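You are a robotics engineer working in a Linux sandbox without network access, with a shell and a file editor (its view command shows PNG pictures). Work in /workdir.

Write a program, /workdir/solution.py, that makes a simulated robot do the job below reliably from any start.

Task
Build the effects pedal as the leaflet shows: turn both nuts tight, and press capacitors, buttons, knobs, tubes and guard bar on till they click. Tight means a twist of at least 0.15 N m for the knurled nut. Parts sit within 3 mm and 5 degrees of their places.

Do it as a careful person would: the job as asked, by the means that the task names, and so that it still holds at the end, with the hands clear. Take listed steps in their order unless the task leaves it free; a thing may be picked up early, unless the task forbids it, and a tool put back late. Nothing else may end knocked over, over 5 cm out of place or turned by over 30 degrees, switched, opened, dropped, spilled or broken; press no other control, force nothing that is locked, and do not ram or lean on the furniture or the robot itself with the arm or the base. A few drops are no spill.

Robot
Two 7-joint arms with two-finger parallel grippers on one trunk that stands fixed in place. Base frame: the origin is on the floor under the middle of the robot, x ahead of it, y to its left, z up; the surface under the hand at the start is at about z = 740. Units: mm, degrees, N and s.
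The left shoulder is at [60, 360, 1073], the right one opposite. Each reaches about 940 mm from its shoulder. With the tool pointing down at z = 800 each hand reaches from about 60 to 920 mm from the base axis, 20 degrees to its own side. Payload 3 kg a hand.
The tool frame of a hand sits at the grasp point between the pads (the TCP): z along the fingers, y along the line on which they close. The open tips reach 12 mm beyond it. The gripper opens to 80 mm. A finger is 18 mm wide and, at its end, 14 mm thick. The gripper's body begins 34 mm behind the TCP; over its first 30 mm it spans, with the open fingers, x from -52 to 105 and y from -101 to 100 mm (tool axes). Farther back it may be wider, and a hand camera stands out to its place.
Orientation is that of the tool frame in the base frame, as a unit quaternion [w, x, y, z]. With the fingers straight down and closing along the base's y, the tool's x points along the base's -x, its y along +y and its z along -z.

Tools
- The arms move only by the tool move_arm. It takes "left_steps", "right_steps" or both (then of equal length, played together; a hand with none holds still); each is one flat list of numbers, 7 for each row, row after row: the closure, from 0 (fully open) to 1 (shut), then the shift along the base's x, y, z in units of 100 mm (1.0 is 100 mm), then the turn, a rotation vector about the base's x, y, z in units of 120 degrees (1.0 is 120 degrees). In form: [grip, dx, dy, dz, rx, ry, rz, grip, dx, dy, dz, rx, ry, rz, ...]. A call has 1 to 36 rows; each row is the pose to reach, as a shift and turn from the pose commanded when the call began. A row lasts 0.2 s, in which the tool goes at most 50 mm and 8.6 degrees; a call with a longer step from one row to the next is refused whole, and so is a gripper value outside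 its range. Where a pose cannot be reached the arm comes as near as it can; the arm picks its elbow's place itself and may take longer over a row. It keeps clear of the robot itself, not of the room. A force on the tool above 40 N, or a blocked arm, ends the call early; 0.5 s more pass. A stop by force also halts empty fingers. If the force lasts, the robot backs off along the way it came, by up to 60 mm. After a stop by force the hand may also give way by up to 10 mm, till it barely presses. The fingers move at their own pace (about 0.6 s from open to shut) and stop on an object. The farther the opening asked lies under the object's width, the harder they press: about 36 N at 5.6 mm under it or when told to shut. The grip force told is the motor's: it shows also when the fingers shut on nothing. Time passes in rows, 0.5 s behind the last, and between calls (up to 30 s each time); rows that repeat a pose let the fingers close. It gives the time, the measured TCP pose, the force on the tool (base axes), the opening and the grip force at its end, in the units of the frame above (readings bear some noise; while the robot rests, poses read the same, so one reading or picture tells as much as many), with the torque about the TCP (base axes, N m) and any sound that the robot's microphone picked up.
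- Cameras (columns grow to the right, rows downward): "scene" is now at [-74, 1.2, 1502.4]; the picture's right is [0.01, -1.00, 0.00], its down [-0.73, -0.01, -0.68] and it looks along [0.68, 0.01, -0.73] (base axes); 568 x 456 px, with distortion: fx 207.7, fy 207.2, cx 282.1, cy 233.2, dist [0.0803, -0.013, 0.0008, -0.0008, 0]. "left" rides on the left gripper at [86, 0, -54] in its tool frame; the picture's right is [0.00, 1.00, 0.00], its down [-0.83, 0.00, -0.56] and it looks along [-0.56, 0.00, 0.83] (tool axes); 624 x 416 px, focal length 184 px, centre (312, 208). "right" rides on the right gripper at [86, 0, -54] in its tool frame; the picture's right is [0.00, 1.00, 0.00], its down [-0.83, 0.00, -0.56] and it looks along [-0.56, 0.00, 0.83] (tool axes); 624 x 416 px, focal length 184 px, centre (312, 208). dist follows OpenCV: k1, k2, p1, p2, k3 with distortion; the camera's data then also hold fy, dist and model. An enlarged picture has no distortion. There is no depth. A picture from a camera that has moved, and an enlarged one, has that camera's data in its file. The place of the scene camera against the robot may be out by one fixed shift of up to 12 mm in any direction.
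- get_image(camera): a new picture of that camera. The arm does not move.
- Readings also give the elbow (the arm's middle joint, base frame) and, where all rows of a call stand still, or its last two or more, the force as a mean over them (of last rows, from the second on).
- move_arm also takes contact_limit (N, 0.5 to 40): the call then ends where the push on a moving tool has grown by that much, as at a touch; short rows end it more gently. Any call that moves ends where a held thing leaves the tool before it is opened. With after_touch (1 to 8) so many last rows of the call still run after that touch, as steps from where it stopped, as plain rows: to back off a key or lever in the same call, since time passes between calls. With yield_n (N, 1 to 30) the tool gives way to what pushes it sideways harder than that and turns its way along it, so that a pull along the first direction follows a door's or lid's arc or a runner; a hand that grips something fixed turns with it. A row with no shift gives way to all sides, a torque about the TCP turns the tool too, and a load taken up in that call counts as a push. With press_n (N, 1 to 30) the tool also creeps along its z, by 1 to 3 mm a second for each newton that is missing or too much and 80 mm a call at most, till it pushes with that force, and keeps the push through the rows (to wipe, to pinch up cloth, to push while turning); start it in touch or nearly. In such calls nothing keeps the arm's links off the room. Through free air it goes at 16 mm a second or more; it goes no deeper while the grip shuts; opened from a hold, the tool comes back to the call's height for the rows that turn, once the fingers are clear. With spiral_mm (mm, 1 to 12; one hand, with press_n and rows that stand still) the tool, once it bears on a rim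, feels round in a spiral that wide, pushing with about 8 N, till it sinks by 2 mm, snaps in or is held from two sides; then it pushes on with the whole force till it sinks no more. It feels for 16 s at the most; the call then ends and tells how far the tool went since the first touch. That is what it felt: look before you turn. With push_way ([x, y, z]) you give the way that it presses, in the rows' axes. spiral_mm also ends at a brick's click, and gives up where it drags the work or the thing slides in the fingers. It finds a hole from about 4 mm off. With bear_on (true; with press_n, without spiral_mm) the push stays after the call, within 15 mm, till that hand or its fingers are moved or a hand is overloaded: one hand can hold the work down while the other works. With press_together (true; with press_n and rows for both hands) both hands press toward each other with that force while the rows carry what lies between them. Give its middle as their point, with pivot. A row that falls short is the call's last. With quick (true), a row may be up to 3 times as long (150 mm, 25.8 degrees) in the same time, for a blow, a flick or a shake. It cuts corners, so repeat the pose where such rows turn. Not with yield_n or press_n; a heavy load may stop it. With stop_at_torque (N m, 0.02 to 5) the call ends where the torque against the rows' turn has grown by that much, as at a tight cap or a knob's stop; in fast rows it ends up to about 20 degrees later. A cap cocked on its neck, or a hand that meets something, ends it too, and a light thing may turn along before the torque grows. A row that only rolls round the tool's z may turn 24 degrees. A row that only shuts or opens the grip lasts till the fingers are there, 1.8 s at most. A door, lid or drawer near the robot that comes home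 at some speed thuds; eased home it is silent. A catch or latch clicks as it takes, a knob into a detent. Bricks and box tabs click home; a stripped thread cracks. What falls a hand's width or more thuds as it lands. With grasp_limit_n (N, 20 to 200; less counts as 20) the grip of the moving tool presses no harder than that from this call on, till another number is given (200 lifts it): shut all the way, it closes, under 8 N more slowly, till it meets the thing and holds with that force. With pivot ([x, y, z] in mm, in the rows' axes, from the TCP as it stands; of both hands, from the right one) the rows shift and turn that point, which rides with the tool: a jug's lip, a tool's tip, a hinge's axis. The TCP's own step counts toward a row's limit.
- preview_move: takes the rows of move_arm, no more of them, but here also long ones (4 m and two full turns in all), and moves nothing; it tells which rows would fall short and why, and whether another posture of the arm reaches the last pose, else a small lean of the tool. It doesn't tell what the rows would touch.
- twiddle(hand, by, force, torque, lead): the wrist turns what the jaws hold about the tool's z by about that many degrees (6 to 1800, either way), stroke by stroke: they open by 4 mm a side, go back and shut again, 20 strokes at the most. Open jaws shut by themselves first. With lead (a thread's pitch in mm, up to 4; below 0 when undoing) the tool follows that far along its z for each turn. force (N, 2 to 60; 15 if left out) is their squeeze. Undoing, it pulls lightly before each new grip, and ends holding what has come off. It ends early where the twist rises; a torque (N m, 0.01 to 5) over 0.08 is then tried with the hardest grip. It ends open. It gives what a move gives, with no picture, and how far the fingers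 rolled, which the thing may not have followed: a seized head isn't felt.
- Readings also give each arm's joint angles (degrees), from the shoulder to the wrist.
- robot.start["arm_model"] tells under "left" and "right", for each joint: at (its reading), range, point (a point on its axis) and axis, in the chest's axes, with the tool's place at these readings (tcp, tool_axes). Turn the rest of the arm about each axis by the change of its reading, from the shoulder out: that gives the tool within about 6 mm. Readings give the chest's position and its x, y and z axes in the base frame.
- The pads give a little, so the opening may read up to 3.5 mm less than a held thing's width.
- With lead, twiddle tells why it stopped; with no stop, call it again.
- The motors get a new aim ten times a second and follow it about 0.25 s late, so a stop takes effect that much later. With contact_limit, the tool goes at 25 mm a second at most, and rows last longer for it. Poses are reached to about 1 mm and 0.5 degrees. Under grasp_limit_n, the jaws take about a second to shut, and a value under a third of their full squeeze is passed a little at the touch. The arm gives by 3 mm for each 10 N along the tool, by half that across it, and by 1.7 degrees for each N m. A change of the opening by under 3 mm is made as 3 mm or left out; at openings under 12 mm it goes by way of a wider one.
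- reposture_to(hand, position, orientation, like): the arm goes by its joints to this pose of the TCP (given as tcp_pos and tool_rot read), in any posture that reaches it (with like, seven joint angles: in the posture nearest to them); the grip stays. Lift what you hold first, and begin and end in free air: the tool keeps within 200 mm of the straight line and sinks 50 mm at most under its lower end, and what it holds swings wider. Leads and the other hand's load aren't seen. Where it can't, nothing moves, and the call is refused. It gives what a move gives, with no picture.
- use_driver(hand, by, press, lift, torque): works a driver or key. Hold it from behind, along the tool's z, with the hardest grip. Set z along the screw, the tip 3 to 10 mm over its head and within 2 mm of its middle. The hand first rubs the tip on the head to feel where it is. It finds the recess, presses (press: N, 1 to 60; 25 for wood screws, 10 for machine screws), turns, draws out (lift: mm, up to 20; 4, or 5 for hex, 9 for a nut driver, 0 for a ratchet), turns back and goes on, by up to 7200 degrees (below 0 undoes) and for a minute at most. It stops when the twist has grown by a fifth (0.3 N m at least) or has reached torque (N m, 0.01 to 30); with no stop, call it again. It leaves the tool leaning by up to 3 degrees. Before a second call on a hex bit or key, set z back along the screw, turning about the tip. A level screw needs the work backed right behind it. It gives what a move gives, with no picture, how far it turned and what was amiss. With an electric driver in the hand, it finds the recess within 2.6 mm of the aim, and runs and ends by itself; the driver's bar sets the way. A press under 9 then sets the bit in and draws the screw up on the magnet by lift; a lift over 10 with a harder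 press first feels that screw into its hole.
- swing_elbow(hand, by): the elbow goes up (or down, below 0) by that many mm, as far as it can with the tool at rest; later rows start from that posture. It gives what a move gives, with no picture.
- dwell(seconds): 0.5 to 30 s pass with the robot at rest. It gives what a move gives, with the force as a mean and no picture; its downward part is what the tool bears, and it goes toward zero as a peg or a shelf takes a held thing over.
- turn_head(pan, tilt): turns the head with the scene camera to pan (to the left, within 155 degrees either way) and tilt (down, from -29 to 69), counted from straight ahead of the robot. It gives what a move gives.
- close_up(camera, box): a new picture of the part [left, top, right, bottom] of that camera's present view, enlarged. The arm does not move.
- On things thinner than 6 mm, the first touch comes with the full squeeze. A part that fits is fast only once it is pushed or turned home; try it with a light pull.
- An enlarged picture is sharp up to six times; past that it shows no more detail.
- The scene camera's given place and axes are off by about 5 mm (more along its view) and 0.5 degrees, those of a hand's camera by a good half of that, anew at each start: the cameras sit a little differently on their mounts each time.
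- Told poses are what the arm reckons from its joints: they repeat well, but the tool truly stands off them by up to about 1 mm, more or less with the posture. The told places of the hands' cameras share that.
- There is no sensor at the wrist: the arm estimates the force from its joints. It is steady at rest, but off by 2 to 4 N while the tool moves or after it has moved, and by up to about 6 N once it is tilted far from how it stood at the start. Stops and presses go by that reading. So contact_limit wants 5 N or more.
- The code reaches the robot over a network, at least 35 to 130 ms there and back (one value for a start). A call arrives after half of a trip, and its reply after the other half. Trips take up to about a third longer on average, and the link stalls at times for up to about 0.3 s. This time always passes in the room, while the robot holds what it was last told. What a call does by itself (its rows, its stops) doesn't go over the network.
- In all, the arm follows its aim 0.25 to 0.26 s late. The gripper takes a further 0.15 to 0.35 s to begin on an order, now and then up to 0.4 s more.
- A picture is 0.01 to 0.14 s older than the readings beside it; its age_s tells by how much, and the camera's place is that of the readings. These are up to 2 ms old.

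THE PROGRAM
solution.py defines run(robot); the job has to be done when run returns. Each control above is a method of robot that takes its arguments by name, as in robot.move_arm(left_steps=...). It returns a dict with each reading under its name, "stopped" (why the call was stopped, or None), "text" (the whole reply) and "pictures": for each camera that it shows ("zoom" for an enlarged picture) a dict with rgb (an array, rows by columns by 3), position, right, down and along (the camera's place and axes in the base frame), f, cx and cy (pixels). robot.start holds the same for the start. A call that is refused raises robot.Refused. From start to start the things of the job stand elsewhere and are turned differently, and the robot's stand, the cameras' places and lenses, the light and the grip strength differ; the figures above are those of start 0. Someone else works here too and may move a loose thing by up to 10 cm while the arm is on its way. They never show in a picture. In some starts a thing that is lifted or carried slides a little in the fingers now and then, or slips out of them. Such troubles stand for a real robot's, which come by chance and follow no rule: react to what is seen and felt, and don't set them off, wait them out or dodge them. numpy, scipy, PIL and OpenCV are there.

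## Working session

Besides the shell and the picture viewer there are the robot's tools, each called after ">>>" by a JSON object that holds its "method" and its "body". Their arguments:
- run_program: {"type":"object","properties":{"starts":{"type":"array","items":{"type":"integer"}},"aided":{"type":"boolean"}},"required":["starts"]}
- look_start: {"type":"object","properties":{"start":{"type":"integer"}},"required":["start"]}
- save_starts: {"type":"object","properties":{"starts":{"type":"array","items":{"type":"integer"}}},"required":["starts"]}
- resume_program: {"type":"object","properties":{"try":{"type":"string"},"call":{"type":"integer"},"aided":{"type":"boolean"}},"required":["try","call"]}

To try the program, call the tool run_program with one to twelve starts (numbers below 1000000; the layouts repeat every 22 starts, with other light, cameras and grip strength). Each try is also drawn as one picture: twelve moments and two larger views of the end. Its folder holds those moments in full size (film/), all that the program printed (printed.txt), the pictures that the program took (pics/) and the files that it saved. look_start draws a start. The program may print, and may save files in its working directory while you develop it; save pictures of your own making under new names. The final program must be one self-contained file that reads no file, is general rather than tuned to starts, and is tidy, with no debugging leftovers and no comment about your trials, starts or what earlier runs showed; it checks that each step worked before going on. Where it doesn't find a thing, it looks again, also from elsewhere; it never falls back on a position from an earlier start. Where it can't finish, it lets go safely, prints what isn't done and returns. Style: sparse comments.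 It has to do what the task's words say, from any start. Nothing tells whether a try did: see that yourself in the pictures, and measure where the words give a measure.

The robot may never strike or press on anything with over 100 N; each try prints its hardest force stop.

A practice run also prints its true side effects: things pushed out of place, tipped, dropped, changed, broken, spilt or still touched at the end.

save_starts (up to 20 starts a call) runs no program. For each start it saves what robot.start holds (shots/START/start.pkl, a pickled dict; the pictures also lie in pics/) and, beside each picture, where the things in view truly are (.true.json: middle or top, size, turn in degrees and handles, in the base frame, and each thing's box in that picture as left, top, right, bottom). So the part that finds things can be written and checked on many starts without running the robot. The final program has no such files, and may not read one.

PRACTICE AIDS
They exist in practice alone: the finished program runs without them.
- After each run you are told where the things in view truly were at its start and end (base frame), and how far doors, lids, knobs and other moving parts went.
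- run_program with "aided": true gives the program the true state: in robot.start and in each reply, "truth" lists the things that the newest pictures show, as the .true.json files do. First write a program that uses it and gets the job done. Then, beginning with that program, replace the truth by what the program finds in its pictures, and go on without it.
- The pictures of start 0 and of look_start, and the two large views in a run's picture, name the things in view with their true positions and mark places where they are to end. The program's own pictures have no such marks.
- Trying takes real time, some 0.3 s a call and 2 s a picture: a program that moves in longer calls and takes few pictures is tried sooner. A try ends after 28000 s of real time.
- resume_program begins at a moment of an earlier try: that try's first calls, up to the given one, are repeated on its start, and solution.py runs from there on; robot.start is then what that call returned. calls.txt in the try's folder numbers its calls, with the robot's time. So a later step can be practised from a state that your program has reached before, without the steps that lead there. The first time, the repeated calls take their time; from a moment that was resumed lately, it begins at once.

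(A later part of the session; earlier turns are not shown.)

```bash
cd /workdir; wc -l src/*.py; cat src/65_watch.py
```

```text
    31 src/05_dev.py
   167 src/10_geometry.py
   277 src/20_edges.py
   235 src/30_arms.py
   193 src/35_parts.py
   395 src/40_sight.py
   327 src/50_plans.py
   131 src/60_moves.py
   270 src/65_watch.py
   503 src/70_job.py
  2529 total


# ---------------------------------------------------------------- keeping track

# Places for the hands to look from: ahead of the pedal, to its side, above it, and their yaw.
STATIONS = ((-65, 170, 310, 0), (90, 230, 260, 0), (-150, 60, 290, -20), (20, 330, 280, -50))


class Watcher(Mover):
    """Keeps the picture of the bench up to date."""

    def __init__(self, robot):
        super().__init__(robot)
        self.seats = leaflet_steps()
        self.base = None

    @property
    def pedal(self):
        return [self.base] + [seat.thing for seat in self.seats if seat.thing]

    @property
    def outline(self):
        return np.concatenate([thing.points for thing in self.pedal])

    def member(self, kind):
        return next(thing for thing in self.pedal if thing.kind is kind)

    def place(self, seat):
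        return self.member(seat.host).pose @ seat.place

    def pedal_model(self, shown=None):
        """The whole pedal in the frame of its base; with the edges of just one part, if that is given."""
        members = [(thing, self.base.pose.inv @ thing.pose) for thing in self.pedal]
        return Model([Placed(solid, pose) for thing, pose in members for solid in thing.kind.opaque],
                     lambda eye: [moved(np.concatenate(thing.kind.edges(pose.inv @ eye)), pose)
                                  for thing, pose in members if shown in (None, thing)])

    def move_pedal(self, pose):
        for thing in self.pedal[1:]:
            thing.pose = pose @ (self.base.pose.inv @ thing.pose)
        self.base.pose = pose

    def look_at_pedal(self, arm):
        picture = arm.look(self.outline, 4)
        if arm.load:
            picture.blinds.append((arm.pose @ arm.in_hand, arm.load.kind.solids))
        return picture

    def sight_pedal(self, pictures, radius=6):
        """Takes the pedal's place from pictures; tells whether they show it."""
        model, step, swivel = self.pedal_model(), 2 if radius < 20 else 4, min(radius, 42)
        pose = Pose((*self.base.pose.p[:2], self.bench.level), turn(Z, bearing(self.base.pose.R[:, 0])))
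        poses = [pose.nudged(vec(0, 0, 0, 0, 0, yaw)) for yaw in np.arange(-swivel, swivel + 1, 1.5 * step)]
        starts = [pose, sweep(model, poses, pictures, level_shifts(radius, step), step)[0]]
        fit = max((Fit(model, start, pictures, (4, 4, 0.3, 0.1, 0.1, 3), (1.5 * step, 2, 1.2, 0.8, 0.6)) for start in starts),
                  key=lambda f: f.quality)
        log('pedal', [p.id for p in pictures], fit.quality, fit.seen, self.base.pose.gap(fit.pose), 'z', fit.pose.p[2] - self.bench.level)  #DEV
        if fit.quality > 0.4:
            self.move_pedal(fit.pose)
        return fit.quality > 0.4 or radius < 18 and self.sight_pedal(pictures, 18)

    def relocate_pedal(self):
        for sides, radius in ((None, 18), (None, 130), ([90, 270], 130)):
            if self.sight_pedal([self.view(self.outline, 200 + radius, radius, sides, self.pedal)], radius):
                return
        raise Trouble("the pedal is nowhere to be seen")

    def sight_member(self, thing, pictures, spread):
        """Where one part of the pedal shows, given the place of the rest."""
        model, relative = self.pedal_model(thing), self.base.pose.inv @ thing.pose
        own = Model([Placed(solid, relative.inv) for solid in model.opaque],
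                    lambda eye: [moved(e, relative.inv) for e in model.edges(relative @ eye)], chrome=thing.kind.chrome)
        fit = Fit(own, thing.pose, pictures, spread, (2.5, 1.5, 0.9, 0.6) if spread[2] > 1 else (1.2, 0.8, 0.6))
        log('member', thing.kind.name, fit.quality, fit.seen, thing.pose.gap(fit.pose))  #DEV
        return fit

    def sight_load(self, arm):
        """Takes the load's place between the pads from a picture; it may have slid down or swung."""
        kind, tool = arm.load.kind, arm.pose
        if kind is BAR and abs(arm.in_hand.R[0, 1]) > 0.9 and abs(arm.in_hand.R[2, 2]) > 0.6:
            return  # seen end-on, it tells nothing
        model, expected = kind.untoned if kind.size < 75 else kind, tool @ arm.in_hand
        picture = arm.look(expected @ kind.points, 8)

        def fitted(pose, swivel):
            spread = (3, 3, 3, 4, 4, 4) if kind.big else (1, 0.4, 1, 0.3, swivel, 0.3)
            spread = (1, 0.1, 1, 3, 2, 0.3) if kind is BAR else spread
            return Fit(model, tool.inv @ pose, [picture], spread, (2, 1.2, 0.8, 0.5), held=True)

        fit = fitted(expected, 0.5)
        log('load', picture.id, kind.name, fit.quality, fit.seen, arm.in_hand.gap(aligned(kind, fit.pose, arm.in_hand)), true_of(kind.name, (tool @ fit.pose).p))  #DEV
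        if fit.quality < 0.75:
            turns, pivot = [turn(tool.R[:, 1], a) for a in (0, -6, 6, -12, 12, -20, 20, -30, 30)], tool.p
            if kind is BAR:
                turns += [turn(np.cross(expected.R[:, 0], tool.R[:, 1]), a) for a in range(-39, 40, 3)]
                pivot = expected @ (arm.in_hand.inv.p * vec(0, 1, 1))
            swung = [Pose(pivot, R) @ Pose(-pivot) @ expected for R in turns]
            slides = grid(np.arange(0, 10, 1.2), (-1.5, 0, 1.5)) @ vec(-rise(tool), np.cross(rise(tool), tool.R[:, 1]))
            starts = sweep(model, swung, [picture], slides, 1.6)[:len(swung) // 3]
            slid = max((fitted(pose, 2) for pose in starts), key=lambda f: f.quality)
            if slid.quality > max(fit.quality + 0.2, 0.55 if kind is BAR else 0.7):
                fit = slid
                log('SLID', fit.quality, fit.seen, arm.in_hand.gap(aligned(kind, fit.pose, arm.in_hand)), true_of(kind.name, (tool @ fit.pose).p))  #DEV
        if fit.quality > 0.55:
            arm.in_hand = aligned(kind, fit.pose, arm.in_hand)

    def set_camera(self, arm):
        """Learns how the camera sits on the hand from where it shows the open pads."""
        picture = arm.look(arm.pose @ grid((-9, 9), (-55, 55), (-7, 12)), 4)
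        picture.blinds, model, steps = (), pad_model(arm.width), np.arange(-8, 8.1, 1.25)
        start = sweep(model, [picture.tool], [picture], grid(steps, steps, steps), 1.25)[0]
        fit = Fit(model, start, [picture], (4, 4, 4, 0.2, 0.2, 0.2), (1.5, 1, 0.6, 0.5))
        log('pads', arm.name, fit.quality, picture.tool.gap(fit.pose))  #DEV
        if fit.quality > 0.75:
            arm.mount.pose = fit.pose.inv @ picture.camera
        return fit.quality > 0.75

    def level_camera(self, arm):
        """Turns the camera about the pads till the base lies level; gives the base's pose."""
        tools = [Pose(self.base.pose.p + vec(-back, arm.side * aside, 200) - R @ EYE, R)
                 for back, aside, lean, yaw in grid((55, 90, 130), (0, 50), (0, -15), (0, -25, -50))
                 for R in [turn(Z, yaw * arm.side) @ turn(Y, lean) @ DOWN]]
        tools.sort(key=lambda tool: arm.strain(tool) + angle(tool @ EYE - self.base.pose.p, Z) / 10)
        for tool in tools[:9:4]:
            self.go(arm, tool)
            if self.set_camera(arm):
                break
        picture = arm.look(self.base.points, 18)
        start = locate(BASE, self.base.pose.p, [picture], self.bench, 20).pose
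        fit = Fit(BASE, start, [picture], (5, 5, 5, 1.5, 1.5, 2), (4, 3, 2, 1.2, 0.8, 0.6))
        if fit.quality < 0.4:
            raise Lost("the base is not where it seemed to be")
        tool = picture.tool.p
        level = Pose(tool, swing(fit.pose.axis, Z)) @ Pose(-tool)
        arm.mount.pose = picture.tool.inv @ level @ picture.camera
        log('level', arm.name, fit.quality, (level @ fit.pose).p, rotvec(level.R))  #DEV
        return level @ fit.pose

    def find_base(self):
        for x, y in ((480, 200), (620, 180), (380, 260), (560, 330)):
            found = []
            for arm in self.arms:
                self.travel(arm, Pose((x, arm.side * y, self.bench.level + 330), downward(0)))
            for arm in self.arms:
                picture = arm.look(grid((x - 110, x + 360), (-220, 220), [self.bench.level]))
                if not arm.mount.cast.any():
                    arm.mount.cast = mat_tint(picture, self.bench.cells[::6, ::6].reshape(-1, 3))
                found += View([picture], self.bench).sightings(BASE, 4)
            log('find', [(round(t.score, 2), t.pose.p.round()) for t in found])  #DEV
            if found and best(found).score > 0.4:
                return best(found)
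        raise Trouble("the pedal's base is nowhere to be seen")

    def set_up(self):
        """Finds the pedal's base, learns the cameras from it, and maps the bench around it."""
        self.base = self.find_base()
        self.bench.things = [self.base]
        poses = [self.level_camera(arm) for arm in self.arms]
        self.base.pose = poses[0].toward(poses[1], 0.5)
        self.bench = bench = Bench(self.base.pose.p.copy())
        bench.things, tiles, wide = [self.base], [], []
        for arm, pictures in self.overview(*STATIONS[0]):
            tiles.append(pictures)
            wide.append(arm.look(arm.pose @ grid([0], (-900, 900), [0])))
            arm.mount.cast = mat_tint(wide[-1], bench.middle + grid(range(-130, 131, 10), range(-250, 251, 10), [0]))
        bench.things.append(find_leaflet(bench, wide))
        find_mat(bench, [View(pictures, bench, 0) for pictures in tiles])
        views = [View(pictures, bench) for pictures in tiles]
        wanted = {STAND: 1} | Counter(seat.kind for seat in self.seats if seat.kind is not BAR)
        take_stock(bench, views, wanted)
        bench.things += find_holders(bench, views)
        self.search(wanted, wanted, STATIONS[1:])

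    def overview(self, ahead, aside, height, yaw):
        """Each arm with its pictures of its half of the bench."""
        x, y, z = middle = self.bench.middle
        for arm in self.arms:
            tool = Pose((np.clip(x + ahead, 330, 780), y + arm.side * aside, z + height), downward(yaw * arm.side))
            if np.isfinite(arm.strain(tool)):
                arm.opening = 80
                self.go(arm, tool)
                yield arm, [arm.look(middle + grid(xs, arm.side * vec(*ys), [0]))
                            for xs in ((-240, -5), (-35, 215)) for ys in ((-60, 180), (150, 400))]

    def rounds(self, stations):
        """Views of the bench from one place after another; in between, views on and around the pedal."""
        for k, station in enumerate(stations):
            yield [View(pictures, self.bench) for _, pictures in self.overview(*station)]
            for side in (180, 90, 270, 0) if k == 1 else ():
                pictures = [self.view(self.outline, 210, 45, [side], self.pedal)]
                top = [thing for thing in self.pedal if thing.kind.deck][-1]
                yield [View(pictures, self.bench), View(pictures, self.bench, on=top)]

    def search(self, wanted, needed, stations):
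        """Looks for the wanted things till those of the needed kinds are all found."""
        rounds = self.rounds(stations)
        log('stock', *[f'{t.kind.name[:5]} {t.score:.2f} {t.pose.p.round()}' for t in self.bench.things if not t.fixed])  #DEV
        while any(sum(thing.sure for thing in self.bench.of(kind)) < wanted[kind] for kind in needed):
            views = next(rounds, None)
            if views is None:
                return self.bench.mistakes.clear()
            take_stock(self.bench, views, wanted)
            log('stock', *[f'{t.kind.name[:5]} {t.score:.2f} {t.pose.p.round()}' for t in self.bench.things if not t.fixed])  #DEV

    def survey(self, needed):
        """Finds the pedal and the loose parts afresh, above all those of one kind."""
        self.relocate_pedal()
        wanted = {STAND: 1} | Counter(seat.kind for seat in self.seats)
        doubted = [Thing(BAR, bar.pose, SURE) for bar in self.bench.of(BAR) if not bar.fixed and needed is not BAR]
        self.bench.things = [thing for thing in self.bench.things if thing.fixed] + doubted
        self.search(wanted, [needed], STATIONS)

    def landmark(self, thing):
        """What shows best where a thing is: for the bar its stand, as long as it is in there."""
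        stands = self.bench.of(STAND) if thing.kind is BAR and thing.pose.axis[2] > 0.9 else []
        return next((stand for stand in stands if norm(stood(stand).p - thing.pose.p) < 12), thing)

    def blinded(self, picture, own):
        """The picture, less what other things hide."""
        picture.blinds = [*picture.blinds, *((t.pose, t.kind.opaque) for t in self.bench.things
                                             if t.kind.big and t not in own and t.kind.edges)]
        return picture

    def update(self, thing, pictures, radius=8):
        """Takes a thing's place from close pictures; tells whether they show it."""
        shown = self.landmark(thing)
        pictures = [self.blinded(picture, [thing, shown]) for picture in pictures]
        seen = refine(shown, pictures, self.bench, radius)
        log('see', thing.kind.name, [p.id for p in pictures], seen.score, seen.pose.p, shown.pose.gap(aligned(seen.kind, seen.pose, shown.pose)), 'tilt', angle(seen.pose.axis, Z), true_of(thing.kind.name, seen.pose.p))  #DEV
        rivals = (BUTTON, CREAM_KNOB) if thing.kind is NUT and not thing.inspected else ()
        if seen.score < FAINT or any(refine(Thing(kind, seen.pose), pictures, self.bench).score > max(seen.score, 0.68)
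                                     for kind in rivals):
            return False
        shown.pose = aligned(shown.kind, seen.pose, shown.pose)
        if shown is not thing:
            thing.pose = aligned(BAR, stood(shown), thing.pose)
        return True

    def inspect(self, thing):
        """Makes sure of a thing from close by: where it lies, which end is its top, and what lies next to it."""
        kind, bench = thing.kind, self.bench
        own = [thing, self.landmark(thing)]
        distance, thing.inspected = 130 + 0.9 * kind.size, False

        def telling(angles):
            return [bearing(s * thing.pose.axis) + 90 * (kind is TUBE) + a for s in SIDES for a in angles]

        def see(pictures, radius):
            if not self.update(thing, pictures, radius):
                bench.mistakes.append((kind, thing.pose.p))
                raise Lost(f"the {kind.name} is not where it was seen")
            thing.pose, clarity = right_way_round(thing, pictures)
            log('marks', clarity, thing.pose.axis)  #DEV
            return clarity > 0.5

        lying = kind.round and kind is not NUT and abs(thing.pose.axis[2]) < 0.6
        pictures = [self.view(thing.points, distance, 14 if kind.big else 32, telling((-25, 25)) if lying else None, own)]
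        clear = see(pictures, 10)
        tilted = not lies_flat(thing, bench, 8 if kind.big else 3)
        if not clear or (tilted or kind is BAR) and own[1] is thing:
            first = bearing(pictures[0].camera.p - thing.pose.p)
            sides = [first - 80, first + 80] if clear else [a for a in telling((-30, 0, 30)) if abs(wrap(a - first)) > 40]
            pictures.append(self.view(thing.points, distance, 25, sides, own))
            see(pictures, 8)
        for other in bench.things:
            if other not in own and not other.fixed and other.kind is not BAR and other.distance(thing.points).min() < 45:
                fit = Fit(other.kind, other.pose, pictures[:1], (2, 2, 0.5, 2, 2, 3), (2.5, 1.5, 1))
                if fit.quality > 0.55 and fit.seen > 0.4:
                    other.pose = fit.pose
        thing.inspected = True
```

```bash
cd /workdir; cat src/70_job.py
```

```text
# ---------------------------------------------------------------- handling parts


class Handler(Watcher):
    """Picks parts up, passes them from hand to hand and puts them down."""

    def lower(self, arm, goal, way):
        """Goes gently along a way to the goal; gives how far short of it a touch stopped the hand."""
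        arm.move(goal, step=3, contact_limit=7)
        return float((goal.p - arm.pose.p) @ way)

    def take(self, arm, thing, grasp):
        opening = arm.opening
        width = arm.grip(0)
        if not grasp.least < width < grasp.width + 3:
            if width < 3:
                self.bench.mistakes.append((thing.kind, thing.pose.p))
            arm.grip(opening)
            raise Lost(f"the fingers shut at {width:.0f} mm on the {thing.kind.name}")
        arm.load, arm.grasp = thing, grasp
        arm.in_hand = aligned(thing.kind, arm.pose.inv @ thing.pose, grasp.hold.inv)
        arm.in_hand.p[1] -= (arm.in_hand @ grasp.hold.p)[1]

    def let_go(self, arm, gap):
        thing, arm.load = arm.load, None
        thing.pose = arm.pose @ arm.in_hand
        self.bench.things.append(thing)
        arm.grip(arm.grasp.width + (4 if arm.grasp.in_holes else gap))

    def pick(self, thing, reach):
        arm, up = reach.arm, reach.grasp.way_out(reach.tool)
        arm.opening = reach.opening
        self.go(arm, reach.tool.shifted(HOVER * up))
        before, shown = thing.pose, self.landmark(thing)
        hidden_share = self.bench.screened(shown.points, arm.pose @ EYE, [thing, shown])
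        there = hidden_share > 0.3 or self.update(thing, [arm.look(shown.points, 10)], 6)
        if not there or norm(before.gap(thing.pose)[:3]) > 7 or norm(before.gap(thing.pose)[3:]) > 12:
            if thing.setbacks < 2:
                raise Trouble(f"the {thing.kind.name} seems to have moved")
            thing.pose = before
        tool = thing.pose @ before.inv @ reach.tool
        clear = min(HOVER - 5, thing.bounds[1][2] - (tool @ finger_points(0))[:, 2].min() + 4)
        arm.move(tool.shifted(HOVER * up), step=10)
        arm.approach(tool.shifted((10 if reach.grasp.in_holes else clear) * up), -up)
        short = self.lower(arm, tool, -up)
        log('pick', thing.kind.name, arm.name, 'short', short, arm.pose.gap(tool))  #DEV
        if short > 3:
            arm.failures.append(reach.tool)
            raise Lost(f"the fingers met something beside the {thing.kind.name}")
        self.take(arm, thing, reach.grasp)
        self.bench.things.remove(thing)
        arm.origin, up = arm.pose @ arm.in_hand, up if shown is thing else Z
        arm.move(arm.pose.shifted(10 * up), step=5)
        arm.move(tool.shifted(HOVER * up), step=12)

    def put_down(self, arm, pose):
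        thing = arm.load
        self.go(arm, pose.shifted(HOVER * Z) @ arm.in_hand.inv)
        self.sight_load(arm)
        tool = pose @ arm.in_hand.inv
        arm.approach(tool.shifted(12 * Z))
        self.lower(arm, tool.shifted(-0.8 * Z), -Z)
        self.let_go(arm, 8)
        if arm.grasp.tipped is not None and self.landmark(thing) is thing:
            thing.pose = at_rest(thing.kind, thing.pose, self.bench)
        thing.inspected = False
        arm.move(arm.pose.shifted(HOVER * arm.grasp.way_out(arm.pose)), step=12)

    def set_aside(self, arm, onward=None):
        """Puts the load down on a free spot, or else back where it came from. The bar rather goes into its stand."""
        bench, thing, grasp = self.bench, arm.load, arm.grasp
        back = arm.origin and best_reach(bench, [(arm, grasp, 0)], alike(thing.kind, arm.origin), [4], [thing])
        spot = back if back and thing.kind is BAR and back.pose.axis[2] > 0.9 else None
        spot = spot or onward and putting(bench, arm, grasp, thing, onward) or putting(bench, arm, grasp, thing) or back
        if not spot:
            raise Trouble(f"there is no place for the {thing.kind.name}")
        self.put_down(arm, spot.pose)

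    def carry(self, thing, onward=None, bench=None):
        """Moves a part to a better place, if there is a way to; tells whether there was."""
        reach = fetching(self.bench, self.arms, thing)
        spot = reach and putting(bench or self.bench, reach.arm, reach.grasp, thing, None if upset(thing) else onward)
        log('CARRY', thing.kind.name, reach and (reach.arm.name, round(float(reach.cost), 1), reach.opening, round(angle(reach.tool.axis, -Z))), 'to', spot and spot.pose.p)  #DEV
        if spot:
            self.pick(thing, reach)
            self.put_down(reach.arm, spot.pose)
            thing.carried = True
        return bool(spot)

    def hand_over(self, giver, grasp):
        """The giver holds the part out aslant, beside the pedal, and the other hand takes it by its top."""
        taker, thing = self.rig.other(giver), giver.load
        y = self.base.pose.p[1]
        centre = vec(590, y - 150 * np.sign(y), self.bench.level + 140)
        yaw = 0 if thing.kind is BAR else 90 * giver.side
        wanted = Pose(centre, turn(X, 45 * giver.side) @ downward(yaw)) @ grasp.hold.inv
        self.go(giver, min((wanted @ Pose(R=turn(Z, a)) @ giver.grasp.hold for a in (0, 180)), key=lambda t: t.axis[2]))
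        self.sight_load(giver)
        thing.pose = aligned(thing.kind, giver.pose @ giver.in_hand, wanted)
        out, depth = thing.pose.axis, 18 if thing.kind is BAR else thing.kind.half
        taker.opening = grasp.width + 14
        self.travel(taker, (thing.pose @ grasp.hold).shifted((depth + 72) * out))
        try:
            taker.move((thing.pose @ grasp.hold).shifted((depth + 22) * out), step=15)
            picture = taker.look(thing.points, 8)
            model = BAR if thing.kind is BAR else thing.kind.untoned
            fit = Fit(model, thing.pose, [picture], (1.5, 1.5, 1.5, 1, 1, 1), (3, 2, 1.2, 0.8, 0.5))
            log('handover', picture.id, fit.quality, fit.seen, thing.pose.gap(fit.pose), true_of(thing.kind.name, fit.pose.p))  #DEV
            if fit.quality > 0.35:
                thing.pose = aligned(thing.kind, fit.pose, thing.pose)
            tool = thing.pose @ grasp.hold
            taker.approach(tool.shifted((depth + 3) * out), -out)
            self.lower(taker, tool, -out)
            taker.move(tool)
            self.take(taker, thing, grasp)
        except Trouble:
            taker.move(taker.pose.shifted(70 * out), step=15)
            raise
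        giver.load = None
        taker.origin = next((stood(stand) for stand in self.bench.of(STAND) if thing.kind is BAR), None)
        giver.grip(giver.grasp.width + 36)
        giver.move(giver.pose.shifted(-70 * giver.pose.axis - 15 * out), step=20)
        self.park(giver)
        return taker

    def free_hands(self):
        """Lifts the hands clear, and puts down what they hold."""
        for arm in self.arms:
            if room(self.bench, arm.pose, arm.width) < 10:
                way = arm.grasp.way_out(arm.pose) if arm.grasp else rise(arm.pose)
                arm.move(arm.pose.shifted(HOVER * way), step=10)
        for arm in self.arms:
            if arm.load:
                self.set_aside(arm)


# ---------------------------------------------------------------- fitting parts

TORQUE = 0.3
PRESS = 35
RUN_DOWN = 2050


class Fitter(Handler):
    """Takes a held part into its seat and makes it fast."""

    def planner(self, thing):
        seats = [self.place(seat) for seat in self.seats if seat.kind is thing.kind and not seat.thing]
        return Planner(self.bench, self.arms, thing, seats)

    @property
    def clicked(self):
        return "snap" in self.rig.heard or "click" in self.rig.heard

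    def peek(self, arm, tool, target):
        """A pose near the tool's from which the camera looks down past the load onto the target."""
        back = -unit(tool.R[:, 0] * vec(1, 1, 0))
        P, options = target + grid((-30, 0, 30), (-30, 0, 30), [0]), []
        for shift, height in grid((0, 30, 60, 90, 120, 150), (30, 60, 90, 130)):
            pose = tool.shifted(shift * back + height * Z)
            eye = pose @ EYE
            load = pose @ arm.in_hand
            cost = (arm.strain(pose) + angle(eye - target, Z) / 10 + norm(pose.p - tool.p) / 50
                    + 10 * hidden(load.inv @ P, load.inv @ eye, arm.load.kind.solids, -3).mean()
                    + 10 * np.mean((P - eye) @ back < -0.15 * (eye[2] - target[2])))
            options.append((cost + 20 * ramp(self.leeway(arm, pose), 12, 4), pose))
        return min(options, key=lambda option: option[0])[1]

    def line_up(self, arm):
        """Brings the load just over a seat; gives that seat and how the part is turned in it."""
        kind = arm.load.kind
        reach = self.planner(arm.load).seating(arm, arm.grasp)
        if not reach:
            raise Trouble(f"the {arm.name} hand can't bring the {kind.name} to its place")
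        seat = min((s for s in self.seats if s.kind is kind and not s.thing), key=lambda s: norm(self.place(s).p - reach.pose.p))
        attitude = self.place(seat).inv @ reach.pose

        def over():
            return (self.place(seat) @ attitude).shifted((seat.entry + 12) * Z) @ arm.in_hand.inv

        self.go(arm, self.peek(arm, over(), self.place(seat).p))
        pictures = [self.look_at_pedal(arm)]
        if not self.sight_pedal(pictures):
            raise Lost("the pedal is not where it was")
        self.sight_load(arm)
        self.travel(arm, over())
        self.sight_load(arm)
        if kind is not COVER:
            pictures.append(self.look_at_pedal(arm))
            if not self.sight_pedal(pictures, 0):
                raise Lost("the pedal is not where it was")
        host = self.member(seat.host)
        fit = self.sight_member(host, pictures, (0.5, 0.5, 0.05, 0.02, 0.02, 0.3))
        if fit.quality > 0.5:
            host.pose = fit.pose
        return seat, attitude

    def enter(self, arm, seat, tool):
        """Lowers the load into its seat. Where it lands on a rim, lifts it and tries the likeliest place that is left."""
        places, height = level_shifts(4, 0.2), seat.entry + 1.5
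        off = ((places + seat.bias * unit(tool.R[:, 0] * vec(1, 1, 0))) ** 2).sum(1)
        odds = np.exp(-off / (2 * 0.75 ** 2)) + 0.04 * np.exp(-off / (2 * 1.8 ** 2))
        catch = ramp(np.linalg.norm(places[:, None] - places, axis=2), seat.catch, 0.45 * seat.catch)
        for _ in range(round(16 / seat.catch)):
            aim = tool.shifted(places[(catch @ odds).argmax()])
            arm.approach(aim.shifted(height * Z))
            self.rig.heard = ""
            self.lower(arm, aim.shifted(-3 * Z), -Z)
            miss = arm.pose.p - tool.p
            log('lower', seat.kind.name, miss, self.clicked, 'aim', (aim.p - tool.p)[:2])  #DEV
            if self.clicked or miss[2] < seat.play:
                return miss[2] > -2.7 or self.clicked
            odds *= 1 - 0.9 * catch[np.linalg.norm((places - miss)[:, :2], axis=1).argmin()]
            height = min(miss[2], seat.entry) + 1.5
            arm.move(arm.pose.shifted(4 * Z), step=4)
        return False

    def press(self, arm, bottom):
        """Pushes straight down in steps, then rocks a little, till it clicks or the hand is down at the bottom."""
        start = aim = arm.pose.p
        sways = [0 * X] * 3 + [2 * way for way in (X, -X, Y, -Y)]
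        for _ in range(24):
            if self.clicked or not sways or arm.pose.p[2] < bottom:
                break
            lacking = PRESS - arm.force[2]
            step = 0.8 * (start + sways[0] - arm.pose.p)
            step[2] = -np.clip(0.7 * lacking, -3, 3)
            if lacking < 3:
                sways.pop(0)
            reply = arm.play([arm.pose.shifted(step)] * 2)
            aim = arm.pose.p if reply["stopped"] else aim + step
            log('pressed', arm.force, arm.pose.p - start, 'aim', aim - start, self.clicked)  #DEV
        if aim is not start:
            arm.move(arm.pose.shifted(arm.pose.p - aim), step=6)

    def insert(self, arm, seat, tool):
        """Takes the load into its seat, and presses on it if it is to click; tells whether it went in."""
        entered = self.enter(arm, seat, tool)
        if entered and seat.snaps:
            self.press(arm, tool.p[2] - 3)
        return entered

    def seat_load(self, arm):
        """Brings the load into a seat and lets go of it; gives that seat."""
        thing = arm.load
        for _ in range(2):
            seat, attitude = self.line_up(arm)
            try:
                inserted = self.insert(arm, seat, self.place(seat) @ attitude @ arm.in_hand.inv)
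            except Lost as slip:
                thing.pose = (self.place(seat) @ attitude).shifted(0.6 * seat.entry * Z)
                self.bench.things.append(thing)
                raise Trouble(str(slip)) from slip
            if inserted:
                self.let_go(arm, 10 if thing.kind is NUT else 4.4)
                thing.pose, thing.fixed, seat.thing = self.place(seat) @ attitude, True, thing
                return seat
            log('RETRY')  #DEV
            arm.move(arm.pose.shifted((seat.entry + 10) * Z), step=6)
        raise Trouble(f"the {thing.kind.name} does not go into its place")

    def run_down(self, arm, p):
        """Spins the nut under the hand most of the way down its thread, with a light grip."""
        opening, left = arm.opening, RUN_DOWN
        while left > 30:
            arm.roll(p + 1.8 * Z, 130)
            arm.grip(0, squeeze=20)
            stroke = -arm.roll(p + 1.1 * Z, max(-130, 130 - left))
            log('nut stroke', stroke, arm.width, arm.pose.p - p, arm.force)  #DEV
            arm.grip(opening)
            left -= max(stroke, 60)

    def tighten(self, arm, p):
        """Turns the nut under the hand till the twist reaches the torque; tells whether it did."""
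        for _ in range(6):
            arm.move(Pose((*arm.pose.p[:2], p[2] + 1.5), arm.pose.R), step=3)
            reply = self.rig.call("twiddle", hand=arm.name, by=480, lead=1, torque=TORQUE)
            log('nut above', (arm.pose.p - p), arm.width)  #DEV
            arm.opening = arm.width
            if "torque asked" in reply["text"]:
                return True
        return False

    def press_home(self, arm, tool):
        """Presses a part that stands in its seat with the shut fingertips; tells whether it clicked."""
        self.rig.heard = ""
        self.lower(arm, tool.shifted(-5 * Z), -Z)
        self.press(arm, tool.p[2] - 5)
        log('PRESS HOME', arm.pose.p - tool.p, self.clicked)  #DEV
        return self.clicked

    def shown_at(self, thing, arm, sides):
        """The pose in which pictures show a part that has just been let go, or None if it is not about its seat."""
        pictures = [self.look_at_pedal(arm)]
        for aside in (0, *sides):
            if aside:
                side = bearing(pictures[0].camera.p - thing.pose.p) + aside
                pictures.append(self.view(self.outline, 190, 4, [side], self.pedal))
            if self.sight_pedal(pictures):
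                fit = self.sight_member(thing, pictures, (0.7, 0.7, 4, 2, 2, 2))
                if fit.quality > 0.45:
                    return fit.pose
        return None

    def check(self, arm, seat, fast):
        """Lifts the hand off a part, and judges it by its looks and by whether it felt fast."""
        thing = seat.thing
        arm.move(arm.pose.shifted((HOVER + 20) * arm.grasp.way_out(arm.pose)), step=12)
        DEV['tag'] = 'done'  #DEV
        clicked = seat.snaps and fast
        shown = self.shown_at(thing, arm, () if clicked else (70, -70))
        off = shown and thing.pose.gap(shown)
        there = shown and norm(off[:3]) < 2.5 and norm(off[3:]) < 3
        seat.done = clicked or there and (fast or seat.snaps and seat.tries > 0 and off[2] < 1)
        seat.tries += 1
        log('DONE' if seat.done else 'NOT DONE', thing.kind.name, true_of(thing.kind.name, thing.pose.p), 't', DEV['t'])  #DEV
        if seat.done and not seat.snaps and thing.kind is not NUT:
            thing.pose = shown
        upright = shown and norm(off[:2]) < 2.5 and norm(off[3:]) < 6
        started = seat.snaps and seat.tries < 2 and (upright or not shown) or thing.kind is NUT and upright
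        if not seat.done and not started:
            thing.pose, thing.fixed, seat.thing, seat.tries = shown or thing.pose, False, None, 0
            raise Trouble(f"the {thing.kind.name} does not sit in its place")

    def mount(self, arm):
        seat = self.seat_load(arm)
        fast = self.clicked or not seat.snaps
        if seat.kind is NUT:
            p = vec(*arm.pose.p[:2], (seat.thing.pose @ arm.grasp.hold).p[2])
            self.run_down(arm, p)
            fast = self.tighten(arm, p)
        self.check(arm, seat, fast)

    def finish(self, seat):
        """Goes back to a part that is in its seat but not yet fast."""
        thing = seat.thing
        grasps = seating_grasps(NUT)[:1] if seat.kind is NUT else pressing_grasps(seat.kind)
        reach = best_reach(self.bench, [(arm, grasp, grasp.cost) for arm in self.arms for grasp in grasps],
                           alike(seat.kind, thing.pose), own=thing)
        if not reach:
            raise Trouble(f"no hand gets at the {seat.kind.name}")
        arm, hold = reach.arm, thing.pose.inv @ reach.tool
        arm.grasp, arm.opening = reach.grasp, reach.opening
        self.go(arm, reach.tool.shifted(HOVER * Z))
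        if not self.sight_pedal([self.look_at_pedal(arm)]):
            raise Lost("the pedal is not where it was")
        tool = thing.pose @ hold
        arm.approach(tool.shifted((seat.entry + 3) * Z))
        if seat.kind is NUT:
            fast = self.lower(arm, tool.shifted(1.5 * Z), -Z) < 3 and self.tighten(arm, tool.p)
        else:
            fast = self.press_home(arm, tool)
        self.check(arm, seat, fast)


# ---------------------------------------------------------------- the job


class Job(Fitter):
    """Works through the leaflet, and gets over what comes between."""

    def __init__(self, robot):
        super().__init__(robot)
        self.current, self.misses = None, Counter()

    def loose(self, kind):
        return [thing for thing in self.bench.of(kind) if not thing.fixed]

    def on_pedal(self, thing):
        return bool((abs(self.base.pose.inv @ thing.pose.p)[:2] < BASE.deck.hi[:2]).all())

    def advance(self, kind):
        """Takes one part of a kind a stage further, if one is left: to its seat, or to where it can be taken for it."""
        seats = [seat for seat in self.seats if seat.kind is kind and not seat.done]
        started = next((seat for seat in seats if seat.thing), None)
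        if started:
            self.finish(started)
        elif seats:
            self.bring(kind)
        return bool(seats)

    def bring(self, kind):
        if not self.loose(kind):
            self.misses[kind] += 1
            raise (Lost if self.misses[kind] < 3 else Stuck)(f"no {kind.name} is to be found")
        thing = self.current = min(self.loose(kind), key=lambda t: t.setbacks - t.score - t.inspected / 2 - 3 * self.on_pedal(t))
        planner = self.planner(thing)
        if not thing.inspected:
            self.inspect(thing)
        reach = planner.pick(thing.pose)
        log('PLAN', kind.name, thing.pose.p, reach and (reach.arm.name, round(float(reach.cost), 1), reach.opening), 't', DEV['t'])  #DEV
        awkward = not reach or reach.cost > AWKWARD and not thing.carried and kind is not BAR
        if awkward and self.carry(thing, planner.pick):
            return
        if not reach:
            return self.make_room(thing)
        arm, lying = reach.arm, planner.lying(thing.pose)
        self.pick(thing, reach)
        if lying:
            arm = self.hand_over(arm, planner.taking(self.rig.other(arm))[0])
        if planner.seating(arm, arm.grasp):
            self.mount(arm)
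        else:
            self.set_aside(arm, planner.pick)

    def make_room(self, thing):
        """Moves away a neighbour that keeps the hands from a part."""
        def gap(other):
            return other.distance(thing.points).min()

        def in_the_way(others):
            return fetching(self.bench.with_things(t for t in self.bench.things if t not in others), self.arms, thing)

        near = sorted((t for t in self.bench.things if t is not thing and not t.fixed and gap(t) < 100), key=gap)
        if near and in_the_way(near):
            other = self.current = next((t for t in near if in_the_way([t])), near[0])
            self.inspect(other)
            if self.carry(other):
                return
        raise Trouble(f"there is no way to take the {thing.kind.name}")

    def grown(self, thing):
        """The bench with the pedal as it will be when it is the part's turn, and a little nearer to the part."""
        things = [t for t in self.bench.things if t not in self.pedal and (t.fixed or t.kind.round or t.kind is BAR)]
        hosts = {BASE: self.base.pose.shifted(4 * unit((thing.pose.p - self.base.pose.p) * vec(1, 1, 0)))}
        things.append(Thing(BASE, hosts[BASE]))
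        for seat in self.seats[:max(k for k, s in enumerate(self.seats) if s.kind is thing.kind)]:
            hosts[seat.kind] = hosts[seat.host] @ seat.place
            things.append(Thing(seat.kind, hosts[seat.kind]))
        return self.bench.with_things(things)

    def endangered(self, thing):
        """Whether a small part lies so close to the pedal that the hands couldn't get at it later."""
        if not thing.kind.round or thing.fixed or self.base.distance(thing.points).min() > 100:
            return False
        reach = fetching(self.grown(thing), self.arms, thing)
        return not reach or reach.cost > 12

    def clear_around(self):
        """Moves away one endangered part; tells whether there was one."""
        for thing in [t for t in self.bench.things if not t.cleared and t.setbacks < 2]:
            thing.cleared = not self.endangered(thing)
            if not thing.cleared:
                log('CLEAR', thing.kind.name, thing.pose.p)  #DEV
                self.current = thing
                self.inspect(thing)
                grown = self.grown(thing)
                self.carry(thing, bench=grown.with_things({*grown.things, *self.bench.things}))
                thing.cleared = True
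                return True
        return False

    def persist(self, step, kind, tries):
        """Repeats a step while it finds work. After a trouble frees the hands, and looks round if things have moved."""
        stale = None
        for _ in range(tries):
            self.current = None
            try:
                self.free_hands()
                if stale:
                    self.survey(stale)
                    stale = None
                if not step():
                    return True
            except Trouble as trouble:
                log('TROUBLE', trouble)  #DEV
                DEV['troubles'] = DEV.get('troubles', 0) + 1  #DEV
                if DEV['troubles'] > 9 and step != self.withdraw: raise Stuck('too many troubles')  #DEV
                if isinstance(trouble, Lost):
                    stale = self.current.kind if self.current else stale or kind
                if self.current:
                    self.current.setbacks, self.current.inspected = self.current.setbacks + 1, False
            except (AttributeError, TypeError, ValueError, IndexError, KeyError, NameError, StopIteration, cv2.error):  #DEV
                log('BUG', __import__('traceback').format_exc())  #DEV
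        return False

    def work(self):
        if not self.persist(self.set_up, None, 3):
            raise Stuck("the pedal's base is not to be found")
        dump_bench(self)  #DEV
        for kind, count in Counter(seat.kind for seat in self.seats).items():
            if kind in (BOARD, COVER):
                self.persist(self.clear_around, kind, 10)
            if not self.persist(lambda: self.advance(kind), kind, 6 + 7 * count):
                raise Stuck(f"the {kind.name} could not be fitted")

    def withdraw(self):
        for arm in self.arms:
            self.park(arm)


def run(robot):
    job = Job(robot)
    DEV['job'] = job  #DEV
    try:
        job.work()
    except Stuck as reason:
        print("Stopped:", reason)
    job.persist(job.withdraw, None, 3)
    missing = [seat.kind.name for seat in job.seats if not seat.done]
    print("Not done: " + ", ".join(missing) if missing else "The pedal is built.")
```

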